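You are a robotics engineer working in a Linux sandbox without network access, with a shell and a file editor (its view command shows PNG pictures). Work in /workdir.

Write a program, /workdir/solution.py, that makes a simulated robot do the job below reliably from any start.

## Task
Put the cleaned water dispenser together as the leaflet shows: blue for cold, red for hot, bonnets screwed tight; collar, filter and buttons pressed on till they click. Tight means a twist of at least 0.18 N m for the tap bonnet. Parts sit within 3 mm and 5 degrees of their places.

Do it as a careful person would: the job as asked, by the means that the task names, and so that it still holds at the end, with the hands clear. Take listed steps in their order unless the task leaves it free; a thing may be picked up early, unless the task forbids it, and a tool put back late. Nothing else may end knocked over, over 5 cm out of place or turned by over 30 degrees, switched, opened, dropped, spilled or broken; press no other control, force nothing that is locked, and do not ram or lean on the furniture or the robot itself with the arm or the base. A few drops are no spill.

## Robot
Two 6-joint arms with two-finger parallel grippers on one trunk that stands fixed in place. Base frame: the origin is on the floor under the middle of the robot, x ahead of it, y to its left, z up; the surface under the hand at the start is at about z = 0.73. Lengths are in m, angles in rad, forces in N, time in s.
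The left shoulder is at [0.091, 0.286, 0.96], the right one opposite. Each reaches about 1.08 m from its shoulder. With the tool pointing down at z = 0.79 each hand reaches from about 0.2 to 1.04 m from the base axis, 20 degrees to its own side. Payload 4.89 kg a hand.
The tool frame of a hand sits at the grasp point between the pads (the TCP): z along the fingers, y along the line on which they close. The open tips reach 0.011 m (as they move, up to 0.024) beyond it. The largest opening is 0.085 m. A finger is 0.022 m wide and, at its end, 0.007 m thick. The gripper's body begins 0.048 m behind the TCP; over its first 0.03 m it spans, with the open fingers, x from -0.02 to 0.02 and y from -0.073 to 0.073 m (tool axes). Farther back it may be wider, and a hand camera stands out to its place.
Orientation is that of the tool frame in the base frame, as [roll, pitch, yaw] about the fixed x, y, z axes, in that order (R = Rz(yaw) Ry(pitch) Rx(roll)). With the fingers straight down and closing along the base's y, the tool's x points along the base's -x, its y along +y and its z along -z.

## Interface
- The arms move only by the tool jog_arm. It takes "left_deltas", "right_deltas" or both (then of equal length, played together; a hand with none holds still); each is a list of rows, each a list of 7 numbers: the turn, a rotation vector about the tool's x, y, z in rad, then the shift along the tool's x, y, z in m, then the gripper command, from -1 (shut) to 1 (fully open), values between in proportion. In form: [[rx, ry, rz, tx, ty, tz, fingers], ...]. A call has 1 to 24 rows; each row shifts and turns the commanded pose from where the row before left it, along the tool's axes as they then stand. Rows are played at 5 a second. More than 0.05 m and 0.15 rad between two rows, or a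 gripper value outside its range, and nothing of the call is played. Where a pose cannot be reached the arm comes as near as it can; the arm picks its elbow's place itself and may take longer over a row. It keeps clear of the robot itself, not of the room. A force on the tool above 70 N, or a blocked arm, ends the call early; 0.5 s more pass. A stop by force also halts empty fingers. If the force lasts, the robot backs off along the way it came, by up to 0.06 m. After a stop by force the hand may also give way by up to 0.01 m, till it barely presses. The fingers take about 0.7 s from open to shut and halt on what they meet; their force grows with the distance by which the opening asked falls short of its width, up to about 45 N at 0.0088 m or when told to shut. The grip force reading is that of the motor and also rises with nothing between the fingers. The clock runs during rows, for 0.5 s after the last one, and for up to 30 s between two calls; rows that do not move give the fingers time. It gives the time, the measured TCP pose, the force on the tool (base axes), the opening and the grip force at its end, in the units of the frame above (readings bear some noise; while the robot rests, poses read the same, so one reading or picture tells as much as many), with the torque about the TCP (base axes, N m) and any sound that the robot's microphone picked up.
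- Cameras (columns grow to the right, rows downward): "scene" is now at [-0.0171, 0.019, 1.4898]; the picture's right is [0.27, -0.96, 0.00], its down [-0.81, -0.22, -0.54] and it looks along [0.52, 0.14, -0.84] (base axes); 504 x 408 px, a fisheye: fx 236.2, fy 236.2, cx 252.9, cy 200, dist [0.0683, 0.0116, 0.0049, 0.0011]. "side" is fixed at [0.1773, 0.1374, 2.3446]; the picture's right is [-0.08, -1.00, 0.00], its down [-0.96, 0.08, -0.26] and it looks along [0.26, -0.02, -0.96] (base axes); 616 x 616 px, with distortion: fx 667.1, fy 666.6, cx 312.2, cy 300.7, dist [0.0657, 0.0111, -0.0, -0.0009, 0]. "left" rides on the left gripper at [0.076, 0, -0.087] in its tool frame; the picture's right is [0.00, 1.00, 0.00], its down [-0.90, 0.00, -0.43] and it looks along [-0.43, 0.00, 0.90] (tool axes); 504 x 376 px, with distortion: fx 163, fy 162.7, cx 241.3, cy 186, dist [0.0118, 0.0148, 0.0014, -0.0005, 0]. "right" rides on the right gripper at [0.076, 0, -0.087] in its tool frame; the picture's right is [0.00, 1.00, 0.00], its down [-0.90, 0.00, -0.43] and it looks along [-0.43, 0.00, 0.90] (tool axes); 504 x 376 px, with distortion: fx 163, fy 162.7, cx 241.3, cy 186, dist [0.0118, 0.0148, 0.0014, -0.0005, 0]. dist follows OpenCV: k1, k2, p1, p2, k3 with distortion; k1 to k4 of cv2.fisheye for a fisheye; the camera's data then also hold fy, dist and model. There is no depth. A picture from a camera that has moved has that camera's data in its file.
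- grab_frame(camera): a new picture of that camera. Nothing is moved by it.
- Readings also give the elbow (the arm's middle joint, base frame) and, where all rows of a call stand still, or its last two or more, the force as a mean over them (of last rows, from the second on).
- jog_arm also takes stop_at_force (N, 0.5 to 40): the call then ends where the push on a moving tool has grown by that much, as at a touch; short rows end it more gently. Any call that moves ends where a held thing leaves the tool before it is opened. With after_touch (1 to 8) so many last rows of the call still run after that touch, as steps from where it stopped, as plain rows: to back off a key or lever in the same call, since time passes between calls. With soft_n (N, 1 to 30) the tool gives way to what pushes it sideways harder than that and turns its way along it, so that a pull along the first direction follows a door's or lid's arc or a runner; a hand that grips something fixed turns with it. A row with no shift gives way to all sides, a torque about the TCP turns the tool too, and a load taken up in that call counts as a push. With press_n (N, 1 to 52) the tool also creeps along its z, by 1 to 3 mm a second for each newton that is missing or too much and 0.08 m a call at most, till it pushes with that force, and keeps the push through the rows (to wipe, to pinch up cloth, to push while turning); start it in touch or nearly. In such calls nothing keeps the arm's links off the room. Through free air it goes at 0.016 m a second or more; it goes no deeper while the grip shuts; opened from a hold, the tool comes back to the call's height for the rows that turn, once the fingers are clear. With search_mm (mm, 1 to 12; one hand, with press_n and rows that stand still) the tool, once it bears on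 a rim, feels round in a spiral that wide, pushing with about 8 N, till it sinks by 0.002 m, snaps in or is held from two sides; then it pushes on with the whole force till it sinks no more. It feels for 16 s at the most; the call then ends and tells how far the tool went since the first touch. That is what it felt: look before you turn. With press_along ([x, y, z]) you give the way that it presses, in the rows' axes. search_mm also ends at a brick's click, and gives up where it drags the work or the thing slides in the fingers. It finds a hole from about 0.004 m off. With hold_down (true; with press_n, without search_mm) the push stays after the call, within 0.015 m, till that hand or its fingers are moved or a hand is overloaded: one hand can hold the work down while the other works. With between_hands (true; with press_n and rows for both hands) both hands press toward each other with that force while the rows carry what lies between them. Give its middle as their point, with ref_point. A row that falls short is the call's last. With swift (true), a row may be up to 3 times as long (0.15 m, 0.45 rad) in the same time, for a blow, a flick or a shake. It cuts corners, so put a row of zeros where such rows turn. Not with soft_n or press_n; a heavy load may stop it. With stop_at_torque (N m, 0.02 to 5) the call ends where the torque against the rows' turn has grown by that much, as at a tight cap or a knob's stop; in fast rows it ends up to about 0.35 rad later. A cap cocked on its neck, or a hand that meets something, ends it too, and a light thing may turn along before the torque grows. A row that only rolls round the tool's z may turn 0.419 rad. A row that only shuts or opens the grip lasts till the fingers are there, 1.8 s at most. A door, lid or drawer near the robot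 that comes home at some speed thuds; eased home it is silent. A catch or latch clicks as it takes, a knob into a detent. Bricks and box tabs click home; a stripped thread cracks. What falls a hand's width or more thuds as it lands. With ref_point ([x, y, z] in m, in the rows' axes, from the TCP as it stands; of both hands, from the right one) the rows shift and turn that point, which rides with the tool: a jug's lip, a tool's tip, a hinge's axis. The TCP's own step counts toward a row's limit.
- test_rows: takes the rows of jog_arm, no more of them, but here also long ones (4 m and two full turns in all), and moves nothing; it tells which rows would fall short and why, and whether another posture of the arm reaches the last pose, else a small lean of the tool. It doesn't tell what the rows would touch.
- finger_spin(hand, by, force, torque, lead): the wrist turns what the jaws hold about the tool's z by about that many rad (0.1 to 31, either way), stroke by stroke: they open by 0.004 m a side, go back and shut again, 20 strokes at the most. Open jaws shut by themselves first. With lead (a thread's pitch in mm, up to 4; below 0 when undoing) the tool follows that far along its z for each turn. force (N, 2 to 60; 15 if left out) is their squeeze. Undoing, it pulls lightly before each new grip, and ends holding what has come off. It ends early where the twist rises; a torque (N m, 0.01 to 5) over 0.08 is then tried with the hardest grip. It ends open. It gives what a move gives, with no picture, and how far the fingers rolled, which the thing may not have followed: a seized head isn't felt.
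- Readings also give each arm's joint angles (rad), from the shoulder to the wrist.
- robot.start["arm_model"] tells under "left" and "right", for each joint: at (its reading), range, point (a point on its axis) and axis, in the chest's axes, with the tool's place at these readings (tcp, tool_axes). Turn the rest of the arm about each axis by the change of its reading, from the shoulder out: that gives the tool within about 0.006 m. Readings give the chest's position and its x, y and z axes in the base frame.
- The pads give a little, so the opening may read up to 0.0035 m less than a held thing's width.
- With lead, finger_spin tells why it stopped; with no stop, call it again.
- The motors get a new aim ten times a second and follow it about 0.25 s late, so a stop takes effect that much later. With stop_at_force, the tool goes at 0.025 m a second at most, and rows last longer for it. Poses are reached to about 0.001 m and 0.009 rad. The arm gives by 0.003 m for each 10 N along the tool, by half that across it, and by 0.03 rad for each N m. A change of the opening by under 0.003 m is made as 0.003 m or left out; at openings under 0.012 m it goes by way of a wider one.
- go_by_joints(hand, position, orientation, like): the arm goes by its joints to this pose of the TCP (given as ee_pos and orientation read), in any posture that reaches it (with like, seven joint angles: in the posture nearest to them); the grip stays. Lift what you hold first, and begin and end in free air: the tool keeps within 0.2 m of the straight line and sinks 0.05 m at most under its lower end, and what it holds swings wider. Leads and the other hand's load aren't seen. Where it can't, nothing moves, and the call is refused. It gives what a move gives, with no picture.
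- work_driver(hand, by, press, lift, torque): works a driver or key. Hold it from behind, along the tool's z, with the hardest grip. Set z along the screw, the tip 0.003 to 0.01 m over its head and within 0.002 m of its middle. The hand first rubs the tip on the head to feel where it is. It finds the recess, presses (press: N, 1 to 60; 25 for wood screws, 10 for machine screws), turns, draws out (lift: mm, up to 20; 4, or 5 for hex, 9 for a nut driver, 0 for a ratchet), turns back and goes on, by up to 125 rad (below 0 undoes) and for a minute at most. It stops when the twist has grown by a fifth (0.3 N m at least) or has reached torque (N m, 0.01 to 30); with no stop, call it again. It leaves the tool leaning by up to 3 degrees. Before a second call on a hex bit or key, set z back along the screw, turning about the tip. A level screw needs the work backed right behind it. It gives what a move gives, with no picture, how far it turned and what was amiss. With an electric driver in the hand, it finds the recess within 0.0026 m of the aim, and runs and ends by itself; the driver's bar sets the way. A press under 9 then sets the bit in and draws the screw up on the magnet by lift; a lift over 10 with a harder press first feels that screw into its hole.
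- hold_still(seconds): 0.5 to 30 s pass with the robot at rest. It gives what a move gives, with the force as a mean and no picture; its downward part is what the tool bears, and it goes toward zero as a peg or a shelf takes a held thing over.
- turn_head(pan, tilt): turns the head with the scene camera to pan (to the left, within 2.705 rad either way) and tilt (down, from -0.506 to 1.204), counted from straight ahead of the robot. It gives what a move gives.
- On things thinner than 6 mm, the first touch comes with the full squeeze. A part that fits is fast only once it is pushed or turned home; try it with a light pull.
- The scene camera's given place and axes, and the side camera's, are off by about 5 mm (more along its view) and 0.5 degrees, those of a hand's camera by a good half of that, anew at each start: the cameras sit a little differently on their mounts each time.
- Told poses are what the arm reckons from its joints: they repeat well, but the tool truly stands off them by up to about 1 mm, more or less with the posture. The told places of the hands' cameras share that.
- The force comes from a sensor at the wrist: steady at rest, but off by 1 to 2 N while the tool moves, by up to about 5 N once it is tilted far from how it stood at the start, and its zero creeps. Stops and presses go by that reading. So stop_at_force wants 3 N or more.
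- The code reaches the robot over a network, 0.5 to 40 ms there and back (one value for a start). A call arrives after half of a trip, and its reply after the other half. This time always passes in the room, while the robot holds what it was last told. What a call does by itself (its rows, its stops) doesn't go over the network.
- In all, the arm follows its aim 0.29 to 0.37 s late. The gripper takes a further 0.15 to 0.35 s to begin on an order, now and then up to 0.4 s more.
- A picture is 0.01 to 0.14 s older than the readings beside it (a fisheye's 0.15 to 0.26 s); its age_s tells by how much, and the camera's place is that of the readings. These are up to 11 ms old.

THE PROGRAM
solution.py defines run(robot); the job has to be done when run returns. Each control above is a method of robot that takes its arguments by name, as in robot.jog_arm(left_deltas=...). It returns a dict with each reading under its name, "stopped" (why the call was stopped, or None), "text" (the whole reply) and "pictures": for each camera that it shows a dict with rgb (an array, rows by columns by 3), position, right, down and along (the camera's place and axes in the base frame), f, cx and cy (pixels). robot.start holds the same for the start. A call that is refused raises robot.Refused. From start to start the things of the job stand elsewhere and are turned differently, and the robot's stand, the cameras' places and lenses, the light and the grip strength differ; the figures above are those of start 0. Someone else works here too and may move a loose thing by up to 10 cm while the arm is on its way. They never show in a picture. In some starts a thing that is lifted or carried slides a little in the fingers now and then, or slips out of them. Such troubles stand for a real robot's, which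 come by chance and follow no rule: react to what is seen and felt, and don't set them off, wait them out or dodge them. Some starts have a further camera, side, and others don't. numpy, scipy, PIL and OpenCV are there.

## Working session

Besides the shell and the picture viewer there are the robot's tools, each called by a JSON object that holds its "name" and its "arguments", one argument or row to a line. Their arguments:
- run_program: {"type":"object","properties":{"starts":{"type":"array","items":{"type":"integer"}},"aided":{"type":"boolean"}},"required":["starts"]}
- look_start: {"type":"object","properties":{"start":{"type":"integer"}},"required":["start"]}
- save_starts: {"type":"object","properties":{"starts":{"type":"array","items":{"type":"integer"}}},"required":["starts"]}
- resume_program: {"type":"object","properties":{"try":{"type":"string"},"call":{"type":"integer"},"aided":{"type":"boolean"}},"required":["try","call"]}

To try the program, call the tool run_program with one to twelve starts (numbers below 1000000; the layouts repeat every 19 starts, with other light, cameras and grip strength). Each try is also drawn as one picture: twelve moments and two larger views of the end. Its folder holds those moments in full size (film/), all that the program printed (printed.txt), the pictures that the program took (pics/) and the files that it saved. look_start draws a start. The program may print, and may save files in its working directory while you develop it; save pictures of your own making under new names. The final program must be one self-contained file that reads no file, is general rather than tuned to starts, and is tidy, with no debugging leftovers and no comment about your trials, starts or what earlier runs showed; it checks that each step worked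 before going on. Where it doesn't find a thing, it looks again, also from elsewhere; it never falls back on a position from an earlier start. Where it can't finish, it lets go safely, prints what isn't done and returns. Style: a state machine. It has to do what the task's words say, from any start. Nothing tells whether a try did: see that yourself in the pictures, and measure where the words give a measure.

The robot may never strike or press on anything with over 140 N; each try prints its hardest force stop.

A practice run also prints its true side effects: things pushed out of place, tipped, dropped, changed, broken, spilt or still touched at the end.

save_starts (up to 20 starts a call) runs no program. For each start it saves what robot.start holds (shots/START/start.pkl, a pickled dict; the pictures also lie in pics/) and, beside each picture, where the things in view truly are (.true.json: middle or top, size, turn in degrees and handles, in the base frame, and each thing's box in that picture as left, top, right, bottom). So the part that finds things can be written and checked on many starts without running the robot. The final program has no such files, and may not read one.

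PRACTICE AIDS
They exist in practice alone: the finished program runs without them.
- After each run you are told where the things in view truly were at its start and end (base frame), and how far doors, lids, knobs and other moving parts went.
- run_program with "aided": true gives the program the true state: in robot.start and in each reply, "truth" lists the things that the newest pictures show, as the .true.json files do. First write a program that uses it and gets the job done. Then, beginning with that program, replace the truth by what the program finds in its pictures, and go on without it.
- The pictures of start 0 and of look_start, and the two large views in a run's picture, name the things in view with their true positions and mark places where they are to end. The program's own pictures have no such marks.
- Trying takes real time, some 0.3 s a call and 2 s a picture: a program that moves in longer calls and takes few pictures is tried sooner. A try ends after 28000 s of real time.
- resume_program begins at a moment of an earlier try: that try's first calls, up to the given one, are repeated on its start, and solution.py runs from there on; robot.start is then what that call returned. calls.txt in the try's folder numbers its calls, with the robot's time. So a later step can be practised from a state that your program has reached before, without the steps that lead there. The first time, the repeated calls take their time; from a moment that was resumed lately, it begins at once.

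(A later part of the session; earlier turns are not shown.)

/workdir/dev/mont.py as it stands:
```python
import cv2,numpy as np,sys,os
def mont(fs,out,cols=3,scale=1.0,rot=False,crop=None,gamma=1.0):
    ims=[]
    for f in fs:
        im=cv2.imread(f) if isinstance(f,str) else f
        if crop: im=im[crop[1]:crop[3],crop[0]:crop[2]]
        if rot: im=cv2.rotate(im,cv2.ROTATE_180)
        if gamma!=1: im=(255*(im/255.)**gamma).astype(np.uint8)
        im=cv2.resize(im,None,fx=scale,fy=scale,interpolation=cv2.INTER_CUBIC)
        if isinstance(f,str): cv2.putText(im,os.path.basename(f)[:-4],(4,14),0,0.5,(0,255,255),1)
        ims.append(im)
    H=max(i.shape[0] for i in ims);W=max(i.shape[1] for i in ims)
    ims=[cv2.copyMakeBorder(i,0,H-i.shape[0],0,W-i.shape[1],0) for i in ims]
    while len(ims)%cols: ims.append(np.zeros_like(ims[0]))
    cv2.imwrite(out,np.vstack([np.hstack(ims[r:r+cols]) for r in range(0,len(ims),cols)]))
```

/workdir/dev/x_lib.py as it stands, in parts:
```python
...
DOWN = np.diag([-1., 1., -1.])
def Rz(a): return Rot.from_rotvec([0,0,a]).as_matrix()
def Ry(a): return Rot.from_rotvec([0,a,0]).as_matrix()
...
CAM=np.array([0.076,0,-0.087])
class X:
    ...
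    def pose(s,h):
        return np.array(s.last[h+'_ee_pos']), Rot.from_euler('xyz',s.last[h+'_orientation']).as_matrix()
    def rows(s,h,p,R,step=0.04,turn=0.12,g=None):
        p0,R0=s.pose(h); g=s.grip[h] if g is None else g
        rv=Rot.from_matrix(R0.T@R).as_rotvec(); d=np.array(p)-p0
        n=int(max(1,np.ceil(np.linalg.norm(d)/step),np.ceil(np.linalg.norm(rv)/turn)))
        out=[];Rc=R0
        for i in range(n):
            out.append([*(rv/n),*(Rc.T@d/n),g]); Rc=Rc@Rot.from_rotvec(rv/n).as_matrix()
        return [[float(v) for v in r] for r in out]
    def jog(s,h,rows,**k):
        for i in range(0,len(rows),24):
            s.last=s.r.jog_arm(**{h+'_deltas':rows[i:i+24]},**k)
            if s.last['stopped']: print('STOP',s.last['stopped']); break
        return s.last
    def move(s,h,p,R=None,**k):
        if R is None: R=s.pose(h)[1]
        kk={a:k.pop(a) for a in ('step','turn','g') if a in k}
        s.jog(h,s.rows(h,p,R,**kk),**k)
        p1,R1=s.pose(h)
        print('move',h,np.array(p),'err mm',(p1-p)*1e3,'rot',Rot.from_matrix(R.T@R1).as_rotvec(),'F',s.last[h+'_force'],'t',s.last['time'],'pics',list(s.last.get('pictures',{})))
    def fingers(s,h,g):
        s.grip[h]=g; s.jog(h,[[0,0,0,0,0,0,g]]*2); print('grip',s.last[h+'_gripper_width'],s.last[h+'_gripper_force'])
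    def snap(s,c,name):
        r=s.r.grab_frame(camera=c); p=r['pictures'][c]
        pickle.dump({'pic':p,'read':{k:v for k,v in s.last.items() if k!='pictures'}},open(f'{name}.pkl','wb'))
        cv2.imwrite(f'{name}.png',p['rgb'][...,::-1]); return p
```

View /workdir/tmp/a.png

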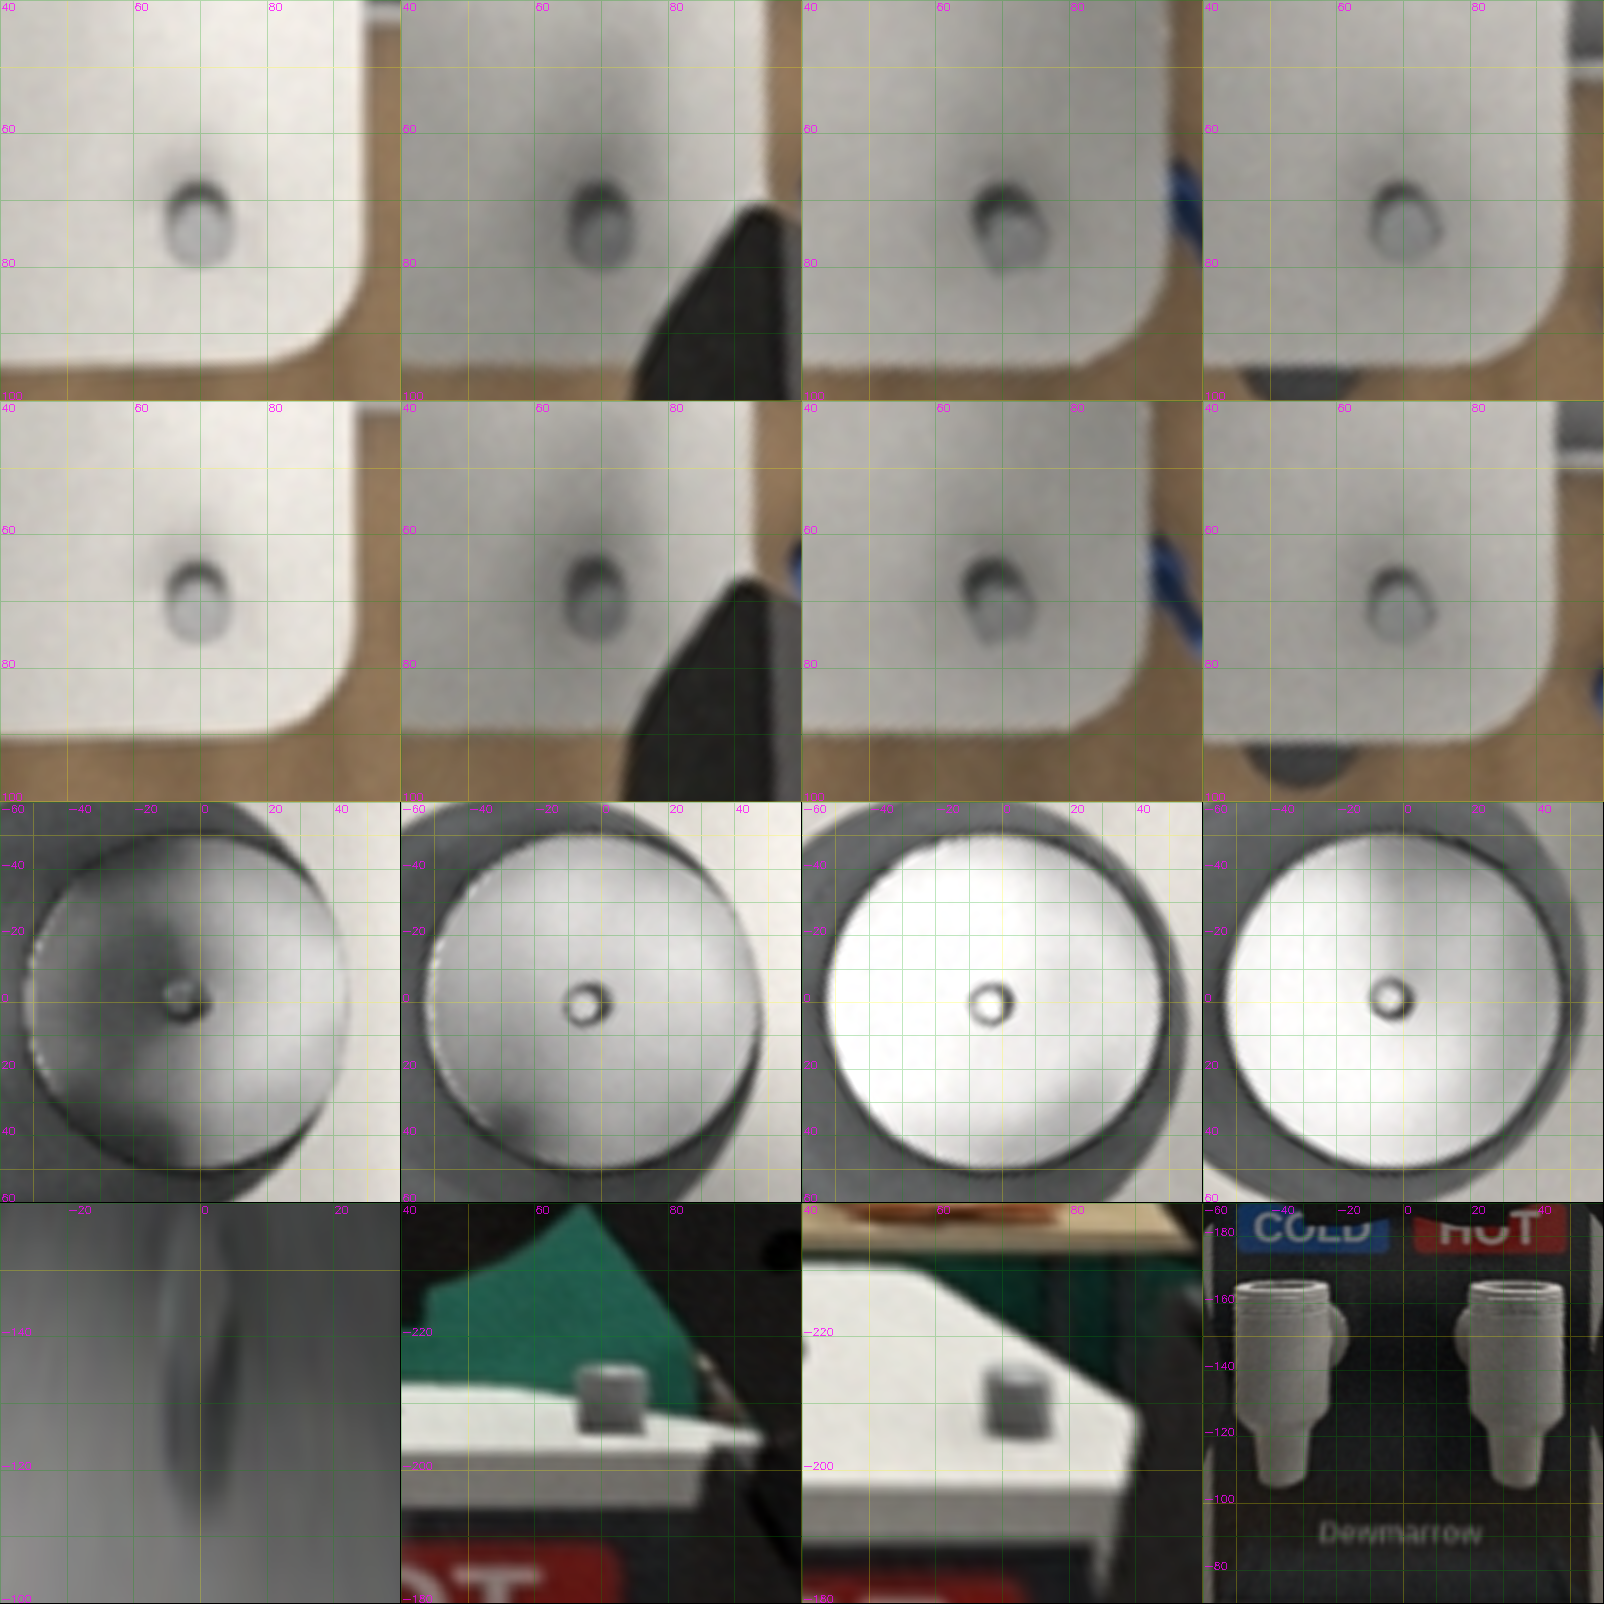

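View /workdir/tmp/b.png

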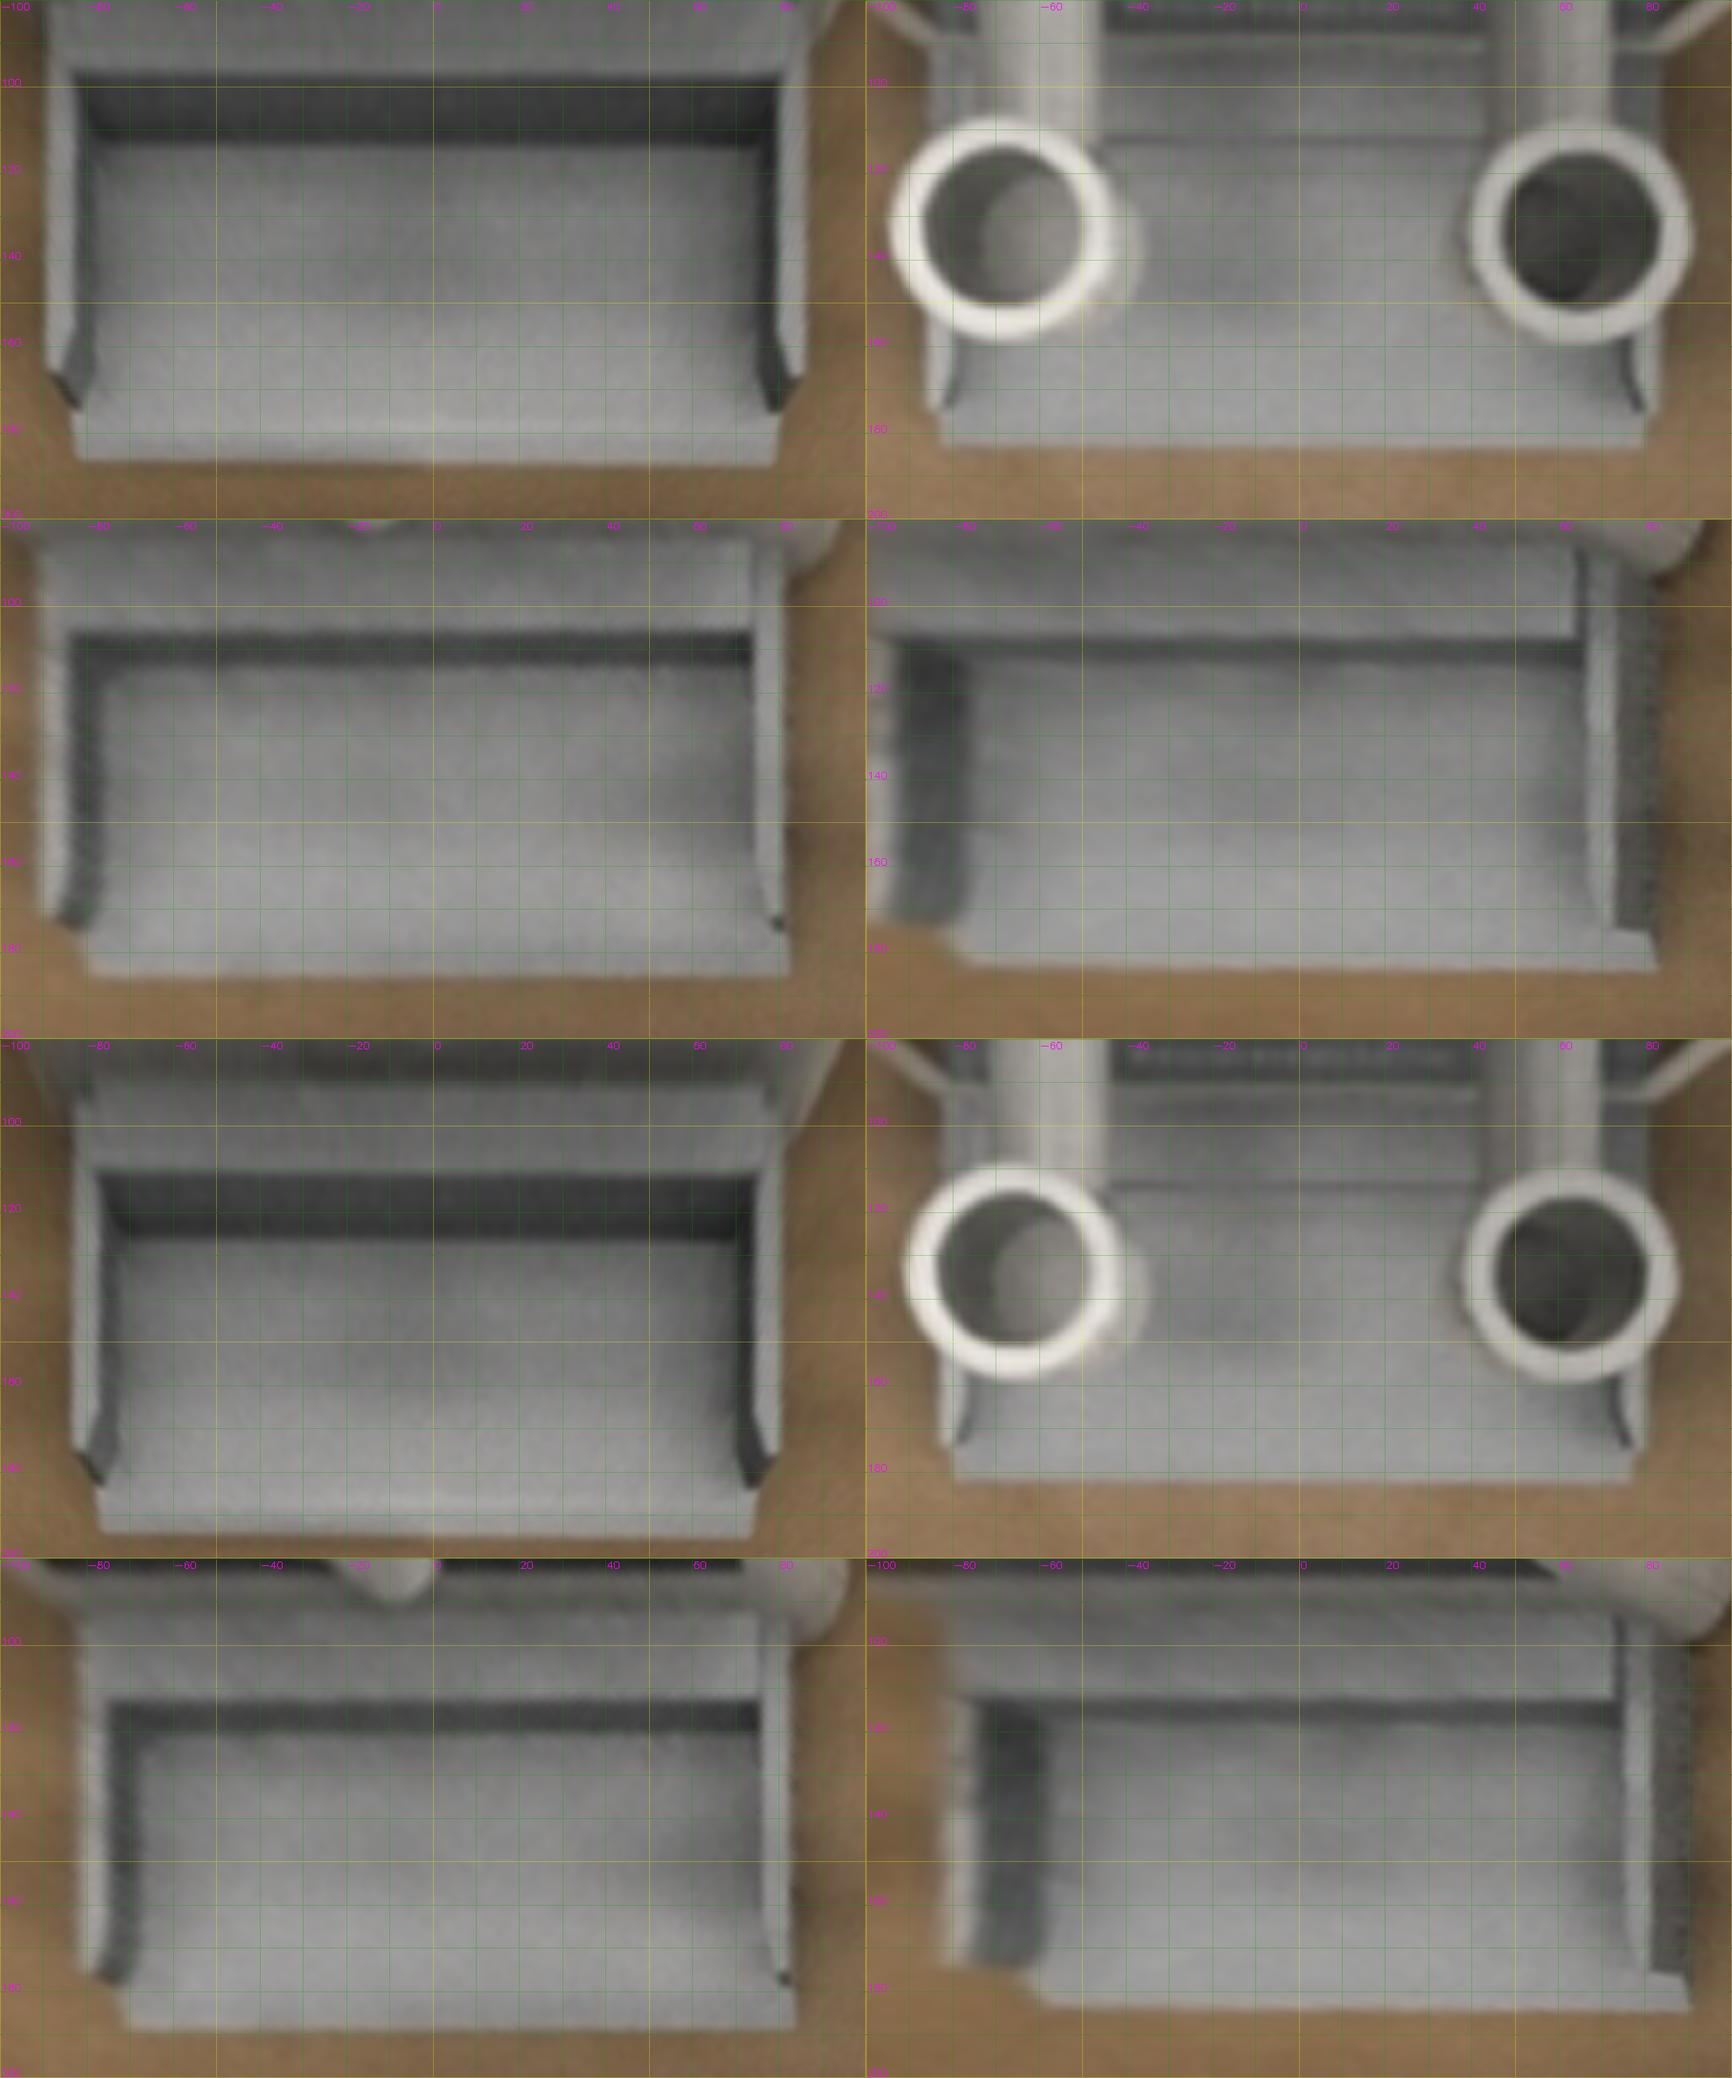

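```bash
cd /workdir; python3 - <<'EOF'
s=open('dev/x_lib.py').read()
s=s.replace("s.n=0\n","s.n=0; s.cmd={h:s.pose(h) for h in ('left','right')}\n")
s=s.replace("p0,R0=s.pose(h); g=","p0,R0=s.cmd[h]; g=")
s=s.replace("""            if s.last['stopped']: print('STOP',s.last['stopped']); break
""","""            p,R=s.cmd[h]
            for r in rows[i:i+24]:
                p=p+R@r[3:6]; R=R@Rot.from_rotvec(r[:3]).as_matrix()
            s.cmd[h]=(p,R); s.extra()
            if s.last['stopped'] or 'press_n' in k: s.cmd[h]=s.pose(h)
            if s.last['stopped']: print('STOP',s.last['stopped']); break
""")
s=s.replace("if R is None: R=s.pose(h)[1]","if R is None: R=s.cmd[h][1]")
s+='''    def extra(s):
        for l in s.last['text'].split('\\n'):
            if not l.startswith(('time','left_','right_','chest','head','left joints','right joints')): print('   TEXT',l)
    def st(s,h,tag=''):
        l=s.last; print('  ',tag,'t',l['time'],'p',np.array(l[h+'_ee_pos'])*1e3,'F',l[h+'_force'],'T',l[h+'_wrist_torque'],'w',l[h+'_gripper_width'],l[h+'_gripper_force'])
    def truth(s,name):
        for t in s.r.grab_frame(camera='side').get('truth',[]):
            if name in t['name']: print('   TRUTH',t)
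def G(w): return float(np.clip(w/0.085*2-1,-1,1))
'''
open('dev/x_lib.py','w').write(s)
EOF
cat dev/x_lib.py > solution.py; cat >> solution.py <<'EOF'
def run(robot):
    x=X(robot)
    x.move('right',[0.45,-0.35,1.12],DOWN)
    x.move('left',[0.55,0.42,1.1],DOWN)
    # left fetches baffle, later right fetches collar
    x.move('left',[0.589,0.503,0.86],DOWN); x.fingers('left',G(0.04)); x.snap('left','baffle_hover')
    x.move('left',[0.589,0.503,0.789],DOWN); x.snap('left','baffle_at'); x.fingers('left',-1)
    x.move('left',[0.589,0.503,1.0],DOWN); x.snap('left','baffle_held')
    x.move('left',[0.5,0.2,1.14],DOWN)
    Rv=Rz(np.pi/2)@Ry(-np.radians(64.5))@DOWN
    def cam(p): x.move('right',np.array(p)-Rv@CAM,Rv); x.last=robot.hold_still(seconds=0.5)
    x.move('right',[0.5,-0.15,1.2],Rv)
    cam([0.47,-0.02,1.2]); x.snap('right','hand_a'); x.truth('baffle')
    cam([0.5,0.02,1.09]); x.snap('right','hand_b')
    cam([0.5,0.05,1.04]); x.snap('right','hand_c')
    cam([0.5,-0.04,1.2])
    x.move('left',[0.5,0.2,1.14],Rz(-np.pi/2)@DOWN); x.snap('right','hand_d')
    x.move('left',[0.5,0.2,1.14],Rz(np.pi/2)@DOWN); x.snap('right','hand_e')
    cam([0.5,-0.2,1.3]); x.snap('right','hand_f')
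    x.move('right',[0.45,-0.35,1.15],DOWN)
    # baffle into tank
    x.move('left',[0.6175,0.1,1.06],DOWN); x.snap('left','baffle_over')
    x.move('left',[0.6175,0.1,1.0],DOWN); x.snap('left','baffle_over2')
    x.move('left',[0.6175,0.1,0.89],DOWN,stop_at_force=5,step=0.01); x.st('left'); x.truth('baffle'); x.snap('left','baffle_in')
    x.jog('left',[[0,0,0,0,0,0,-1]]*4,press_n=10); x.st('left'); x.truth('baffle')
    x.fingers('left',G(0.025)); x.st('left')
    x.move('left',[0.6175,0.1,1.06],DOWN); x.truth('baffle');  x.snap('left','baffle_done')
    x.move('left',[0.45,0.4,1.1],DOWN); x.fingers('left',1)
    h='right'
    x.move(h,[0.637,-0.22,0.87],DOWN); x.fingers(h,G(0.04)); x.snap(h,'collar_hover')
    x.move(h,[0.637,-0.22,0.78],DOWN); x.fingers(h,-1)
    x.move(h,[0.637,-0.22,1.0],DOWN); x.snap(h,'collar_held')
    x.move(h,[0.5,-0.2,1.14],DOWN)
    Rv=Rz(-np.pi/2)@Ry(-np.radians(64.5))@DOWN
    def cam(p): x.move('left',np.array(p)-Rv@CAM,Rv); x.last=robot.hold_still(seconds=0.5)
    x.move('left',[0.5,0.15,1.2],Rv)
    cam([0.5,0.0,1.11]); x.snap('left','collar_side')
    cam([0.5,-0.03,1.05]); x.snap('left','collar_under')
    x.move('left',[0.5,0.15,1.2],Rv)
    x.move('left',[0.45,0.4,1.15],DOWN)
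    x.move(h,[0.6175,0.1,1.06],DOWN); x.snap(h,'collar_over')
    x.move(h,[0.6175,0.1,1.0],DOWN); x.snap(h,'collar_over2')
    x.move(h,[0.6175,0.1,0.93],DOWN,stop_at_force=5,step=0.01); x.st(h); x.truth('collar'); x.snap(h,'collar_in')
    for f in (10,20,30,40,50):
        x.jog(h,[[0,0,0,0,0,0,-1]]*5,press_n=f); x.st(h,f); x.truth('collar')
    x.fingers(h,G(0.035)); x.st(h)
    x.move(h,[0.6175,0.1,1.08],DOWN); x.truth('collar');  x.snap(h,'collar_done')
EOF
```

```text
(no output)
```

{"name": "run_program", "arguments": {
  "starts": [0],
  "aided": true
}}

```text
start 0: the program ran to its end; ended at 111 s after 86 calls; force stops 0; side effects: none; picture: runs/007_start0/film.png
truly, at the start (base frame, m): tank baffle middle [0.589, 0.503, 0.756], turned -92.0 degrees; tap valve middle [0.462, -0.051, 0.759], turned -124.0 degrees; tap spring middle [0.688, 0.382, 0.742], turned 71.0 degrees; tap valve middle [0.48, 0.249, 0.759], turned 142.0 degrees; tap spring middle [0.615, 0.375, 0.742], turned 70.0 degrees; drip pan middle [0.427, 0.364, 0.742], turned -94.0 degrees; drip grille middle [0.54, -0.372, 0.741], turned 39.0 degrees; bottle collar middle [0.637, -0.22, 0.758], turned -178.0 degrees; air filter middle [0.676, -0.083, 0.743], turned -122.0 degrees; tap bonnet middle [0.784, -0.002, 0.74], turned 23.0 degrees; tap button middle [0.673, 0.274, 0.738], turned 87.0 degrees; tap bonnet middle [0.561, -0.059, 0.74], turned -161.0 degrees; tap button middle [0.47, -0.174, 0.738], turned -146.0 degrees; desk water dispenser middle [0.57, 0.1, 0.837], turned -90.0 degrees; leaflet middle [0.902, 0.471, 0.863], turned -94.0 degrees
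truly, at the end (base frame, m): tap valve middle [0.462, -0.051, 0.759], turned -124.0 degrees; tap spring middle [0.688, 0.382, 0.742], turned 71.0 degrees; tap valve middle [0.48, 0.249, 0.759], turned 142.0 degrees; tap spring middle [0.615, 0.375, 0.742], turned 70.0 degrees; drip pan middle [0.427, 0.364, 0.742], turned -94.0 degrees; drip grille middle [0.54, -0.372, 0.741], turned 39.0 degrees; bottle collar middle [0.617, 0.1, 0.945], turned -178.0 degrees; air filter middle [0.676, -0.083, 0.743], turned -122.0 degrees; tap button middle [0.673, 0.274, 0.738], turned 87.0 degrees; tap bonnet middle [0.561, -0.059, 0.74], turned -161.0 degrees; tap button middle [0.47, -0.174, 0.738], turned -146.0 degrees; desk water dispenser middle [0.57, 0.1, 0.837], turned -90.0 degrees
0016  0.003  -0.0016] F [0.2, -0.1, -1.0] t 94.7 pics []
move right [0.6175 0.1    1.    ] err mm [-0.7  1.1  1.4] rot [-0.0016  0.002  -0.0016] F [0.3, -0.2, -0.8] t 95.9 pics []
   TEXT stopped in row 5 (right hand): the force on the tool changed by as much as was asked; the commanded pose now lies on the row's line, as far along as the tool got
STOP stopped in row 5 (right hand): the force on the tool changed by as much as was asked; the commanded pose now lies on the row's line, as far along as the tool got
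move right [0.6175 0.1    0.93  ] err mm [-0.5  1.1 38.8] rot [-0.0016  0.002  -0.0016] F [0.0, -0.7, 1.1] t 98.2 pics []
    t 98.2 p [617.  101.1 968.8] F [0.0, -0.7, 1.1] T [0.03, 0.03, 0.02] w 0.02 45.1
   TRUTH {'name': 'bottle collar', 'centre': [0.617, 0.1, 0.946], 'size': [0.124, 0.124, 0.056], 'yaw': -178.0, 'tilt': 0, 'foot_top_z': [0.918, 0.974]}
   10 t 100.0 p [617.  101.1 968.6] F [-0.6, -1.6, 8.2] T [0.03, 0.09, 0.02] w 0.02 44.8
   TRUTH {'name': 'bottle collar', 'centre': [0.617, 0.1, 0.946], 'size': [0.124, 0.124, 0.056], 'yaw': -178.0, 'tilt': 0, 'foot_top_z': [0.918, 0.974]}
   TEXT heard: snap
   20 t 101.7 p [616.6 100.4 967.7] F [-3.2, -4.0, 17.8] T [-0.05, 0.15, 0.02] w 0.02 45.2
   TRUTH {'name': 'bottle collar', 'centre': [0.617, 0.1, 0.945], 'size': [0.124, 0.124, 0.056], 'yaw': -178.0, 'tilt': 0, 'foot_top_z': [0.917, 0.973]}
   30 t 103.4 p [616.6 100.4 967.7] F [-3.4, -3.4, 28.6] T [-0.16, 0.24, 0.0] w 0.02 44.8
   TRUTH {'name': 'bottle collar', 'centre': [0.617, 0.1, 0.945], 'size': [0.124, 0.124, 0.056], 'yaw': -178.0, 'tilt': 0, 'foot_top_z': [0.917, 0.973]}
   40 t 105.2 p [616.5 100.4 967.6] F [-4.8, -4.6, 40.1] T [-0.19, 0.23, 0.01] w 0.02 44.8
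   TRUTH {'name': 'bottle collar', 'centre': [0.617, 0.1, 0.945], 'size': [0.124, 0.124, 0.056], 'yaw': -178.0, 'tilt': 0, 'foot_top_z': [0.917, 0.973]}
   50 t 106.9 p [617.5 100.4 960. ] F [-5.4, -5.3, 42.1] T [-0.14, 0.14, -0.01] w 0.02 45.0
   TRUTH {'name': 'bottle collar', 'centre': [0.617, 0.1, 0.945], 'size': [0.124, 0.124, 0.056], 'yaw': -178.0, 'tilt': 0, 'foot_top_z': [0.917, 0.973]}
grip 0.0347 0.1
    t 109.3 p [617.5 100.4 960. ] F [-0.1, -0.3, 0.3] T [0.03, -0.02, 0.02] w 0.0347 0.1
move right [0.6175 0.1    1.08  ] err mm [  0.2   0.7 -22.3] rot [ 0.0086  0.007  -0.0016] F [0.0, -0.3, -0.5] t 110.8 pics []
   TRUTH {'name': 'bottle collar', 'centre': [0.617, 0.1, 0.945], 'size': [0.124, 0.124, 0.056], 'yaw': -178.0, 'tilt': 0, 'foot_top_z': [0.917, 0.973]}
```

```bash
cd /workdir; cut -c1-260 runs/007_start0/printed.txt; cd dev; python3 -c "
from mont import *
d='../runs/007_start0/'
mont([d+n+'.png' for n in 'hand_a hand_b hand_c hand_d hand_e hand_f collar_side collar_under baffle_hover baffle_held baffle_over2 baffle_in baffle_done collar_over2 collar_in collar_done'.split()],'../tmp/a.png',4,1,True,None,0.75)"
```

```text
move right [ 0.45 -0.35  1.12] err mm [-0.5  0.1 -0.3] rot [-0.0036 -0.004  -0.0016] F [0.2, -0.1, 0.1] t 2.1 pics []
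move left [0.55 0.42 1.1 ] err mm [-0.4  0.4  0. ] rot [-0.0006 -0.003   0.0006] F [0.7, 0.0, 0.0] t 3.5 pics []
move left [0.589 0.503 0.86 ] err mm [0.1 0.1 0. ] rot [ 0.0016  0.002  -0.0006] F [0.6, 0.3, 0.0] t 5.6 pics []
grip 0.0409 0.2
move left [0.589 0.503 0.789] err mm [0.  0.2 0. ] rot [-0.0006  0.002  -0.0006] F [0.5, -0.1, 0.5] t 8.6 pics []
grip 0.014 44.7
move left [0.589 0.503 1.   ] err mm [-0.1  0.1 -0.3] rot [ 0.0016  0.002  -0.0006] F [0.3, 0.0, -0.6] t 12.2 pics []
move left [0.5  0.2  1.14] err mm [-0.4 -0.3  1.2] rot [ 0.0016  0.002  -0.0006] F [0.3, 0.5, -0.8] t 14.9 pics []
move right [ 0.5  -0.15  1.2 ] err mm [0.1 0.3 0.1] rot [0.0031 0.0017 0.0022] F [1.3, -0.7, 0.8] t 18.8 pics []
move right [0.47   0.0912 1.2311] err mm [-0.7     0.0562 -0.342 ] rot [-0.0002  0.0037  0.0036] F [1.1, -1.1, 0.5] t 20.9 pics []
   TRUTH {'name': 'tank baffle', 'centre': [0.5, 0.2, 1.108], 'size': [0.1, 0.1, 0.052], 'yaw': -92.0, 'tilt': 0, 'foot_top_z': [1.082, 1.134]}
move right [0.5    0.1312 1.1211] err mm [-0.6     0.6562  0.458 ] rot [ 0.0009 -0.0003  0.0031] F [1.1, -0.8, 1.3] t 23.5 pics []
move right [0.5    0.1612 1.0711] err mm [-0.5     0.5562  0.358 ] rot [0.0026 0.0017 0.0044] F [1.2, -1.1, 0.7] t 25.7 pics []
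move right [0.5    0.0712 1.2311] err mm [-0.5     0.5562 -0.242 ] rot [ 0.0008 -0.0003  0.0035] F [1.1, -0.6, 0.4] t 28.4 pics []
move left [0.5  0.2  1.14] err mm [-0.1 -0.2  0.8] rot [ 0.0016 -0.     -0.0022] F [0.5, 0.4, -0.6] t 32.9 pics []
move left [0.5  0.2  1.14] err mm [-0.1 -0.3  0.3] rot [ 0.0004 -0.     -0.0038] F [0.3, 0.2, -0.6] t 39.8 pics []
move right [ 0.5    -0.0888  1.3311] err mm [-0.2     0.3562  0.058 ] rot [-0.0003 -0.0013 -0.0003] F [1.0, -1.0, 0.6] t 41.8 pics []
move right [ 0.45 -0.35  1.15] err mm [0.  0.5 0.6] rot [-0.0016  0.002  -0.0016] F [0.1, 0.0, 0.2] t 46.8 pics []
move left [0.6175 0.1    1.06  ] err mm [0.  0.2 0.8] rot [-0.0006 -0.004  -0.0056] F [0.0, 0.3, -0.3] t 50.3 pics []
move left [0.6175 0.1    1.    ] err mm [0.5 0.1 1.1] rot [-0.0006 -0.004  -0.0056] F [0.5, 0.1, 0.0] t 51.4 pics []
   TEXT stopped in row 11 (left hand): the force on the tool changed by as much as was asked; the commanded pose now lies on the row's line, as far along as the tool got
STOP stopped in row 11 (left hand): the force on the tool changed by as much as was asked; the commanded pose now lies on the row's line, as far along as the tool got
move left [0.6175 0.1    0.89  ] err mm [ 0.3 -0.1 28.7] rot [-0.0006 -0.004  -0.0056] F [0.1, 0.5, 1.2] t 55.8 pics []
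    t 55.8 p [617.8  99.9 918.7] F [0.1, 0.5, 1.2] T [-0.05, -0.01, 0.01] w 0.014 44.7
   TRUTH {'name': 'tank baffle', 'centre': [0.618, 0.1, 0.886], 'size': [0.1, 0.1, 0.052], 'yaw': -92.0, 'tilt': 0, 'foot_top_z': [0.86, 0.912]}
    t 57.4 p [617.8  99.9 918.7] F [-2.3, 1.0, 10.4] T [0.08, 0.09, 0.0] w 0.014 44.6
   TRUTH {'name': 'tank baffle', 'centre': [0.618, 0.1, 0.886], 'size': [0.1, 0.1, 0.052], 'yaw': -92.0, 'tilt': 0, 'foot_top_z': [0.86, 0.912]}
grip 0.0252 0.0
    t 59.3 p [617.8  99.9 918.7] F [0.1, 0.4, 0.6] T [-0.05, 0.02, 0.01] w 0.0252 0.0
move left [0.6175 0.1    1.06  ] err mm [ 0.2  0.1 -4.4] rot [0.0036 0.004  0.0036] F [0.6, 0.3, -0.2] t 60.8 pics []
   TRUTH {'name': 'tank baffle', 'centre': [0.618, 0.1, 0.886], 'size': [0.1, 0.1, 0.052], 'yaw': -92.0, 'tilt': 0, 'foot_top_z': [0.86, 0.912]}
move left [0.45 0.4  1.1 ] err mm [ 1.8  0.2 -4.3] rot [0.0056 0.004  0.0036] F [0.5, -0.2, -0.1] t 63.4 pics []
grip 0.0851 0.0
move right [ 0.637 -0.22   0.87 ] err mm [-0.5  1.   0.2] rot [ 0.0006  0.003  -0.0016] F [-0.3, -0.3, -0.3] t 68.2 pics []
grip 0.04 0.1
move right [ 0.637 -0.22   0.78 ] err mm [0.1 1.  0.3] rot [ 0.0006  0.002  -0.0016] F [0.4, -0.2, 0.0] t 71.5 pics []
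grip 0.02 45.0
move right [ 0.637 -0.22   1.   ] err mm [-0.9  1.   0.5] rot [ 0.0006  0.003  -0.0016] F [0.2, -0.3, -1.1] t 75.1 pics []
move right [ 0.5  -0.2   1.14] err mm [0.  0.9 1.1] rot [ 0.0006  0.002  -0.0016] F [0.0, -0.4, -0.4] t 76.8 pics []
move left [0.5  0.15 1.2 ] err mm [ 1.8  0.6 -5.4] rot [ 0.0039  0.0017 -0.0023] F [-1.3, 0.7, 1.3] t 80.7 pics []
move left [ 0.5    -0.1112  1.1411] err mm [-0.3     0.2438 -4.242 ] rot [ 0.0059  0.0037 -0.0023] F [-1.5, 0.6, 1.5] t 82.8 pics []
move left [ 0.5    -0.1412  1.0811] err mm [-0.6     0.2438 -5.142 ] rot [ 0.0041  0.0017 -0.0031] F [-0.9, 0.4, 1.4] t 85.0 pics []
move left [0.5  0.15 1.2 ] err mm [ 0.9  1.1 -4.9] rot [ 0.0011 -0.0003 -0.0031] F [-1.6, 0.6, 0.7] t 88.3 pics []
move left [0.45 0.4  1.15] err mm [ 2.8  0.7 -4.7] rot [0.0036 0.005  0.0036] F [0.5, -0.2, -0.2] t 92.2 pics []
move right [0.6175 0.1    1.06  ] err mm [-0.9  1.   0.4] rot [-0.0016  0.003  -0.0016] F [0.2, -0.1, -1.0] t 94.7 pics []
move right [0.6175 0.1    1.    ] err mm [-0.7  1.1  1.4] rot [-0.0016  0.002  -0.0016] F [0.3, -0.2, -0.8] t 95.9 pics []
   TEXT stopped in row 5 (right hand): the force on the tool changed by as much as was asked; the commanded pose now lies on the row's line, as far along as the tool got
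STOP stopped in row 5 (right hand): the force on the tool changed by as much as was asked; the commanded pose now lies on the row's line, as far along as the tool got
move right [0.6175 0.1    0.93  ] err mm [-0.5  1.1 38.8] rot [-0.0016  0.002  -0.0016] F [0.0, -0.7, 1.1] t 98.2 pics []
    t 98.2 p [617.  101.1 968.8] F [0.0, -0.7, 1.1] T [0.03, 0.03, 0.02] w 0.02 45.1
   TRUTH {'name': 'bottle collar', 'centre': [0.617, 0.1, 0.946], 'size': [0.124, 0.124, 0.056], 'yaw': -178.0, 'tilt': 0, 'foot_top_z': [0.918, 0.974]}
   10 t 100.0 p [617.  101.1 968.6] F [-0.6, -1.6, 8.2] T [0.03, 0.09, 0.02] w 0.02 44.8
   TRUTH {'name': 'bottle collar', 'centre': [0.617, 0.1, 0.946], 'size': [0.124, 0.124, 0.056], 'yaw': -178.0, 'tilt': 0, 'foot_top_z': [0.918, 0.974]}
   TEXT heard: snap
   20 t 101.7 p [616.6 100.4 967.7] F [-3.2, -4.0, 17.8] T [-0.05, 0.15, 0.02] w 0.02 45.2
   TRUTH {'name': 'bottle collar', 'centre': [0.617, 0.1, 0.945], 'size': [0.124, 0.124, 0.056], 'yaw': -178.0, 'tilt': 0, 'foot_top_z': [0.917, 0.973]}
   30 t 103.4 p [616.6 100.4 967.7] F [-3.4, -3.4, 28.6] T [-0.16, 0.24, 0.0] w 0.02 44.8
   TRUTH {'name': 'bottle collar', 'centre': [0.617, 0.1, 0.945], 'size': [0.124, 0.124, 0.056], 'yaw': -178.0, 'tilt': 0, 'foot_top_z': [0.917, 0.973]}
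   40 t 105.2 p [616.5 100.4 967.6] F [-4.8, -4.6, 40.1] T [-0.19, 0.23, 0.01] w 0.02 44.8
   TRUTH {'name': 'bottle collar', 'centre': [0.617, 0.1, 0.945], 'size': [0.124, 0.124, 0.056], 'yaw': -178.0, 'tilt': 0, 'foot_top_z': [0.917, 0.973]}
   50 t 106.9 p [617.5 100.4 960. ] F [-5.4, -5.3, 42.1] T [-0.14, 0.14, -0.01] w 0.02 45.0
   TRUTH {'name': 'bottle collar', 'centre': [0.617, 0.1, 0.945], 'size': [0.124, 0.124, 0.056], 'yaw': -178.0, 'tilt': 0, 'foot_top_z': [0.917, 0.973]}
grip 0.0347 0.1
    t 109.3 p [617.5 100.4 960. ] F [-0.1, -0.3, 0.3] T [0.03, -0.02, 0.02] w 0.0347 0.1
move right [0.6175 0.1    1.08  ] err mm [  0.2   0.7 -22.3] rot [ 0.0086  0.007  -0.0016] F [0.0, -0.3, -0.5] t 110.8 pics []
   TRUTH {'name': 'bottle collar', 'centre': [0.617, 0.1, 0.945], 'size': [0.124, 0.124, 0.056], 'yaw': -178.0, 'tilt': 0, 'foot_top_z': [0.917, 0.973]}
```

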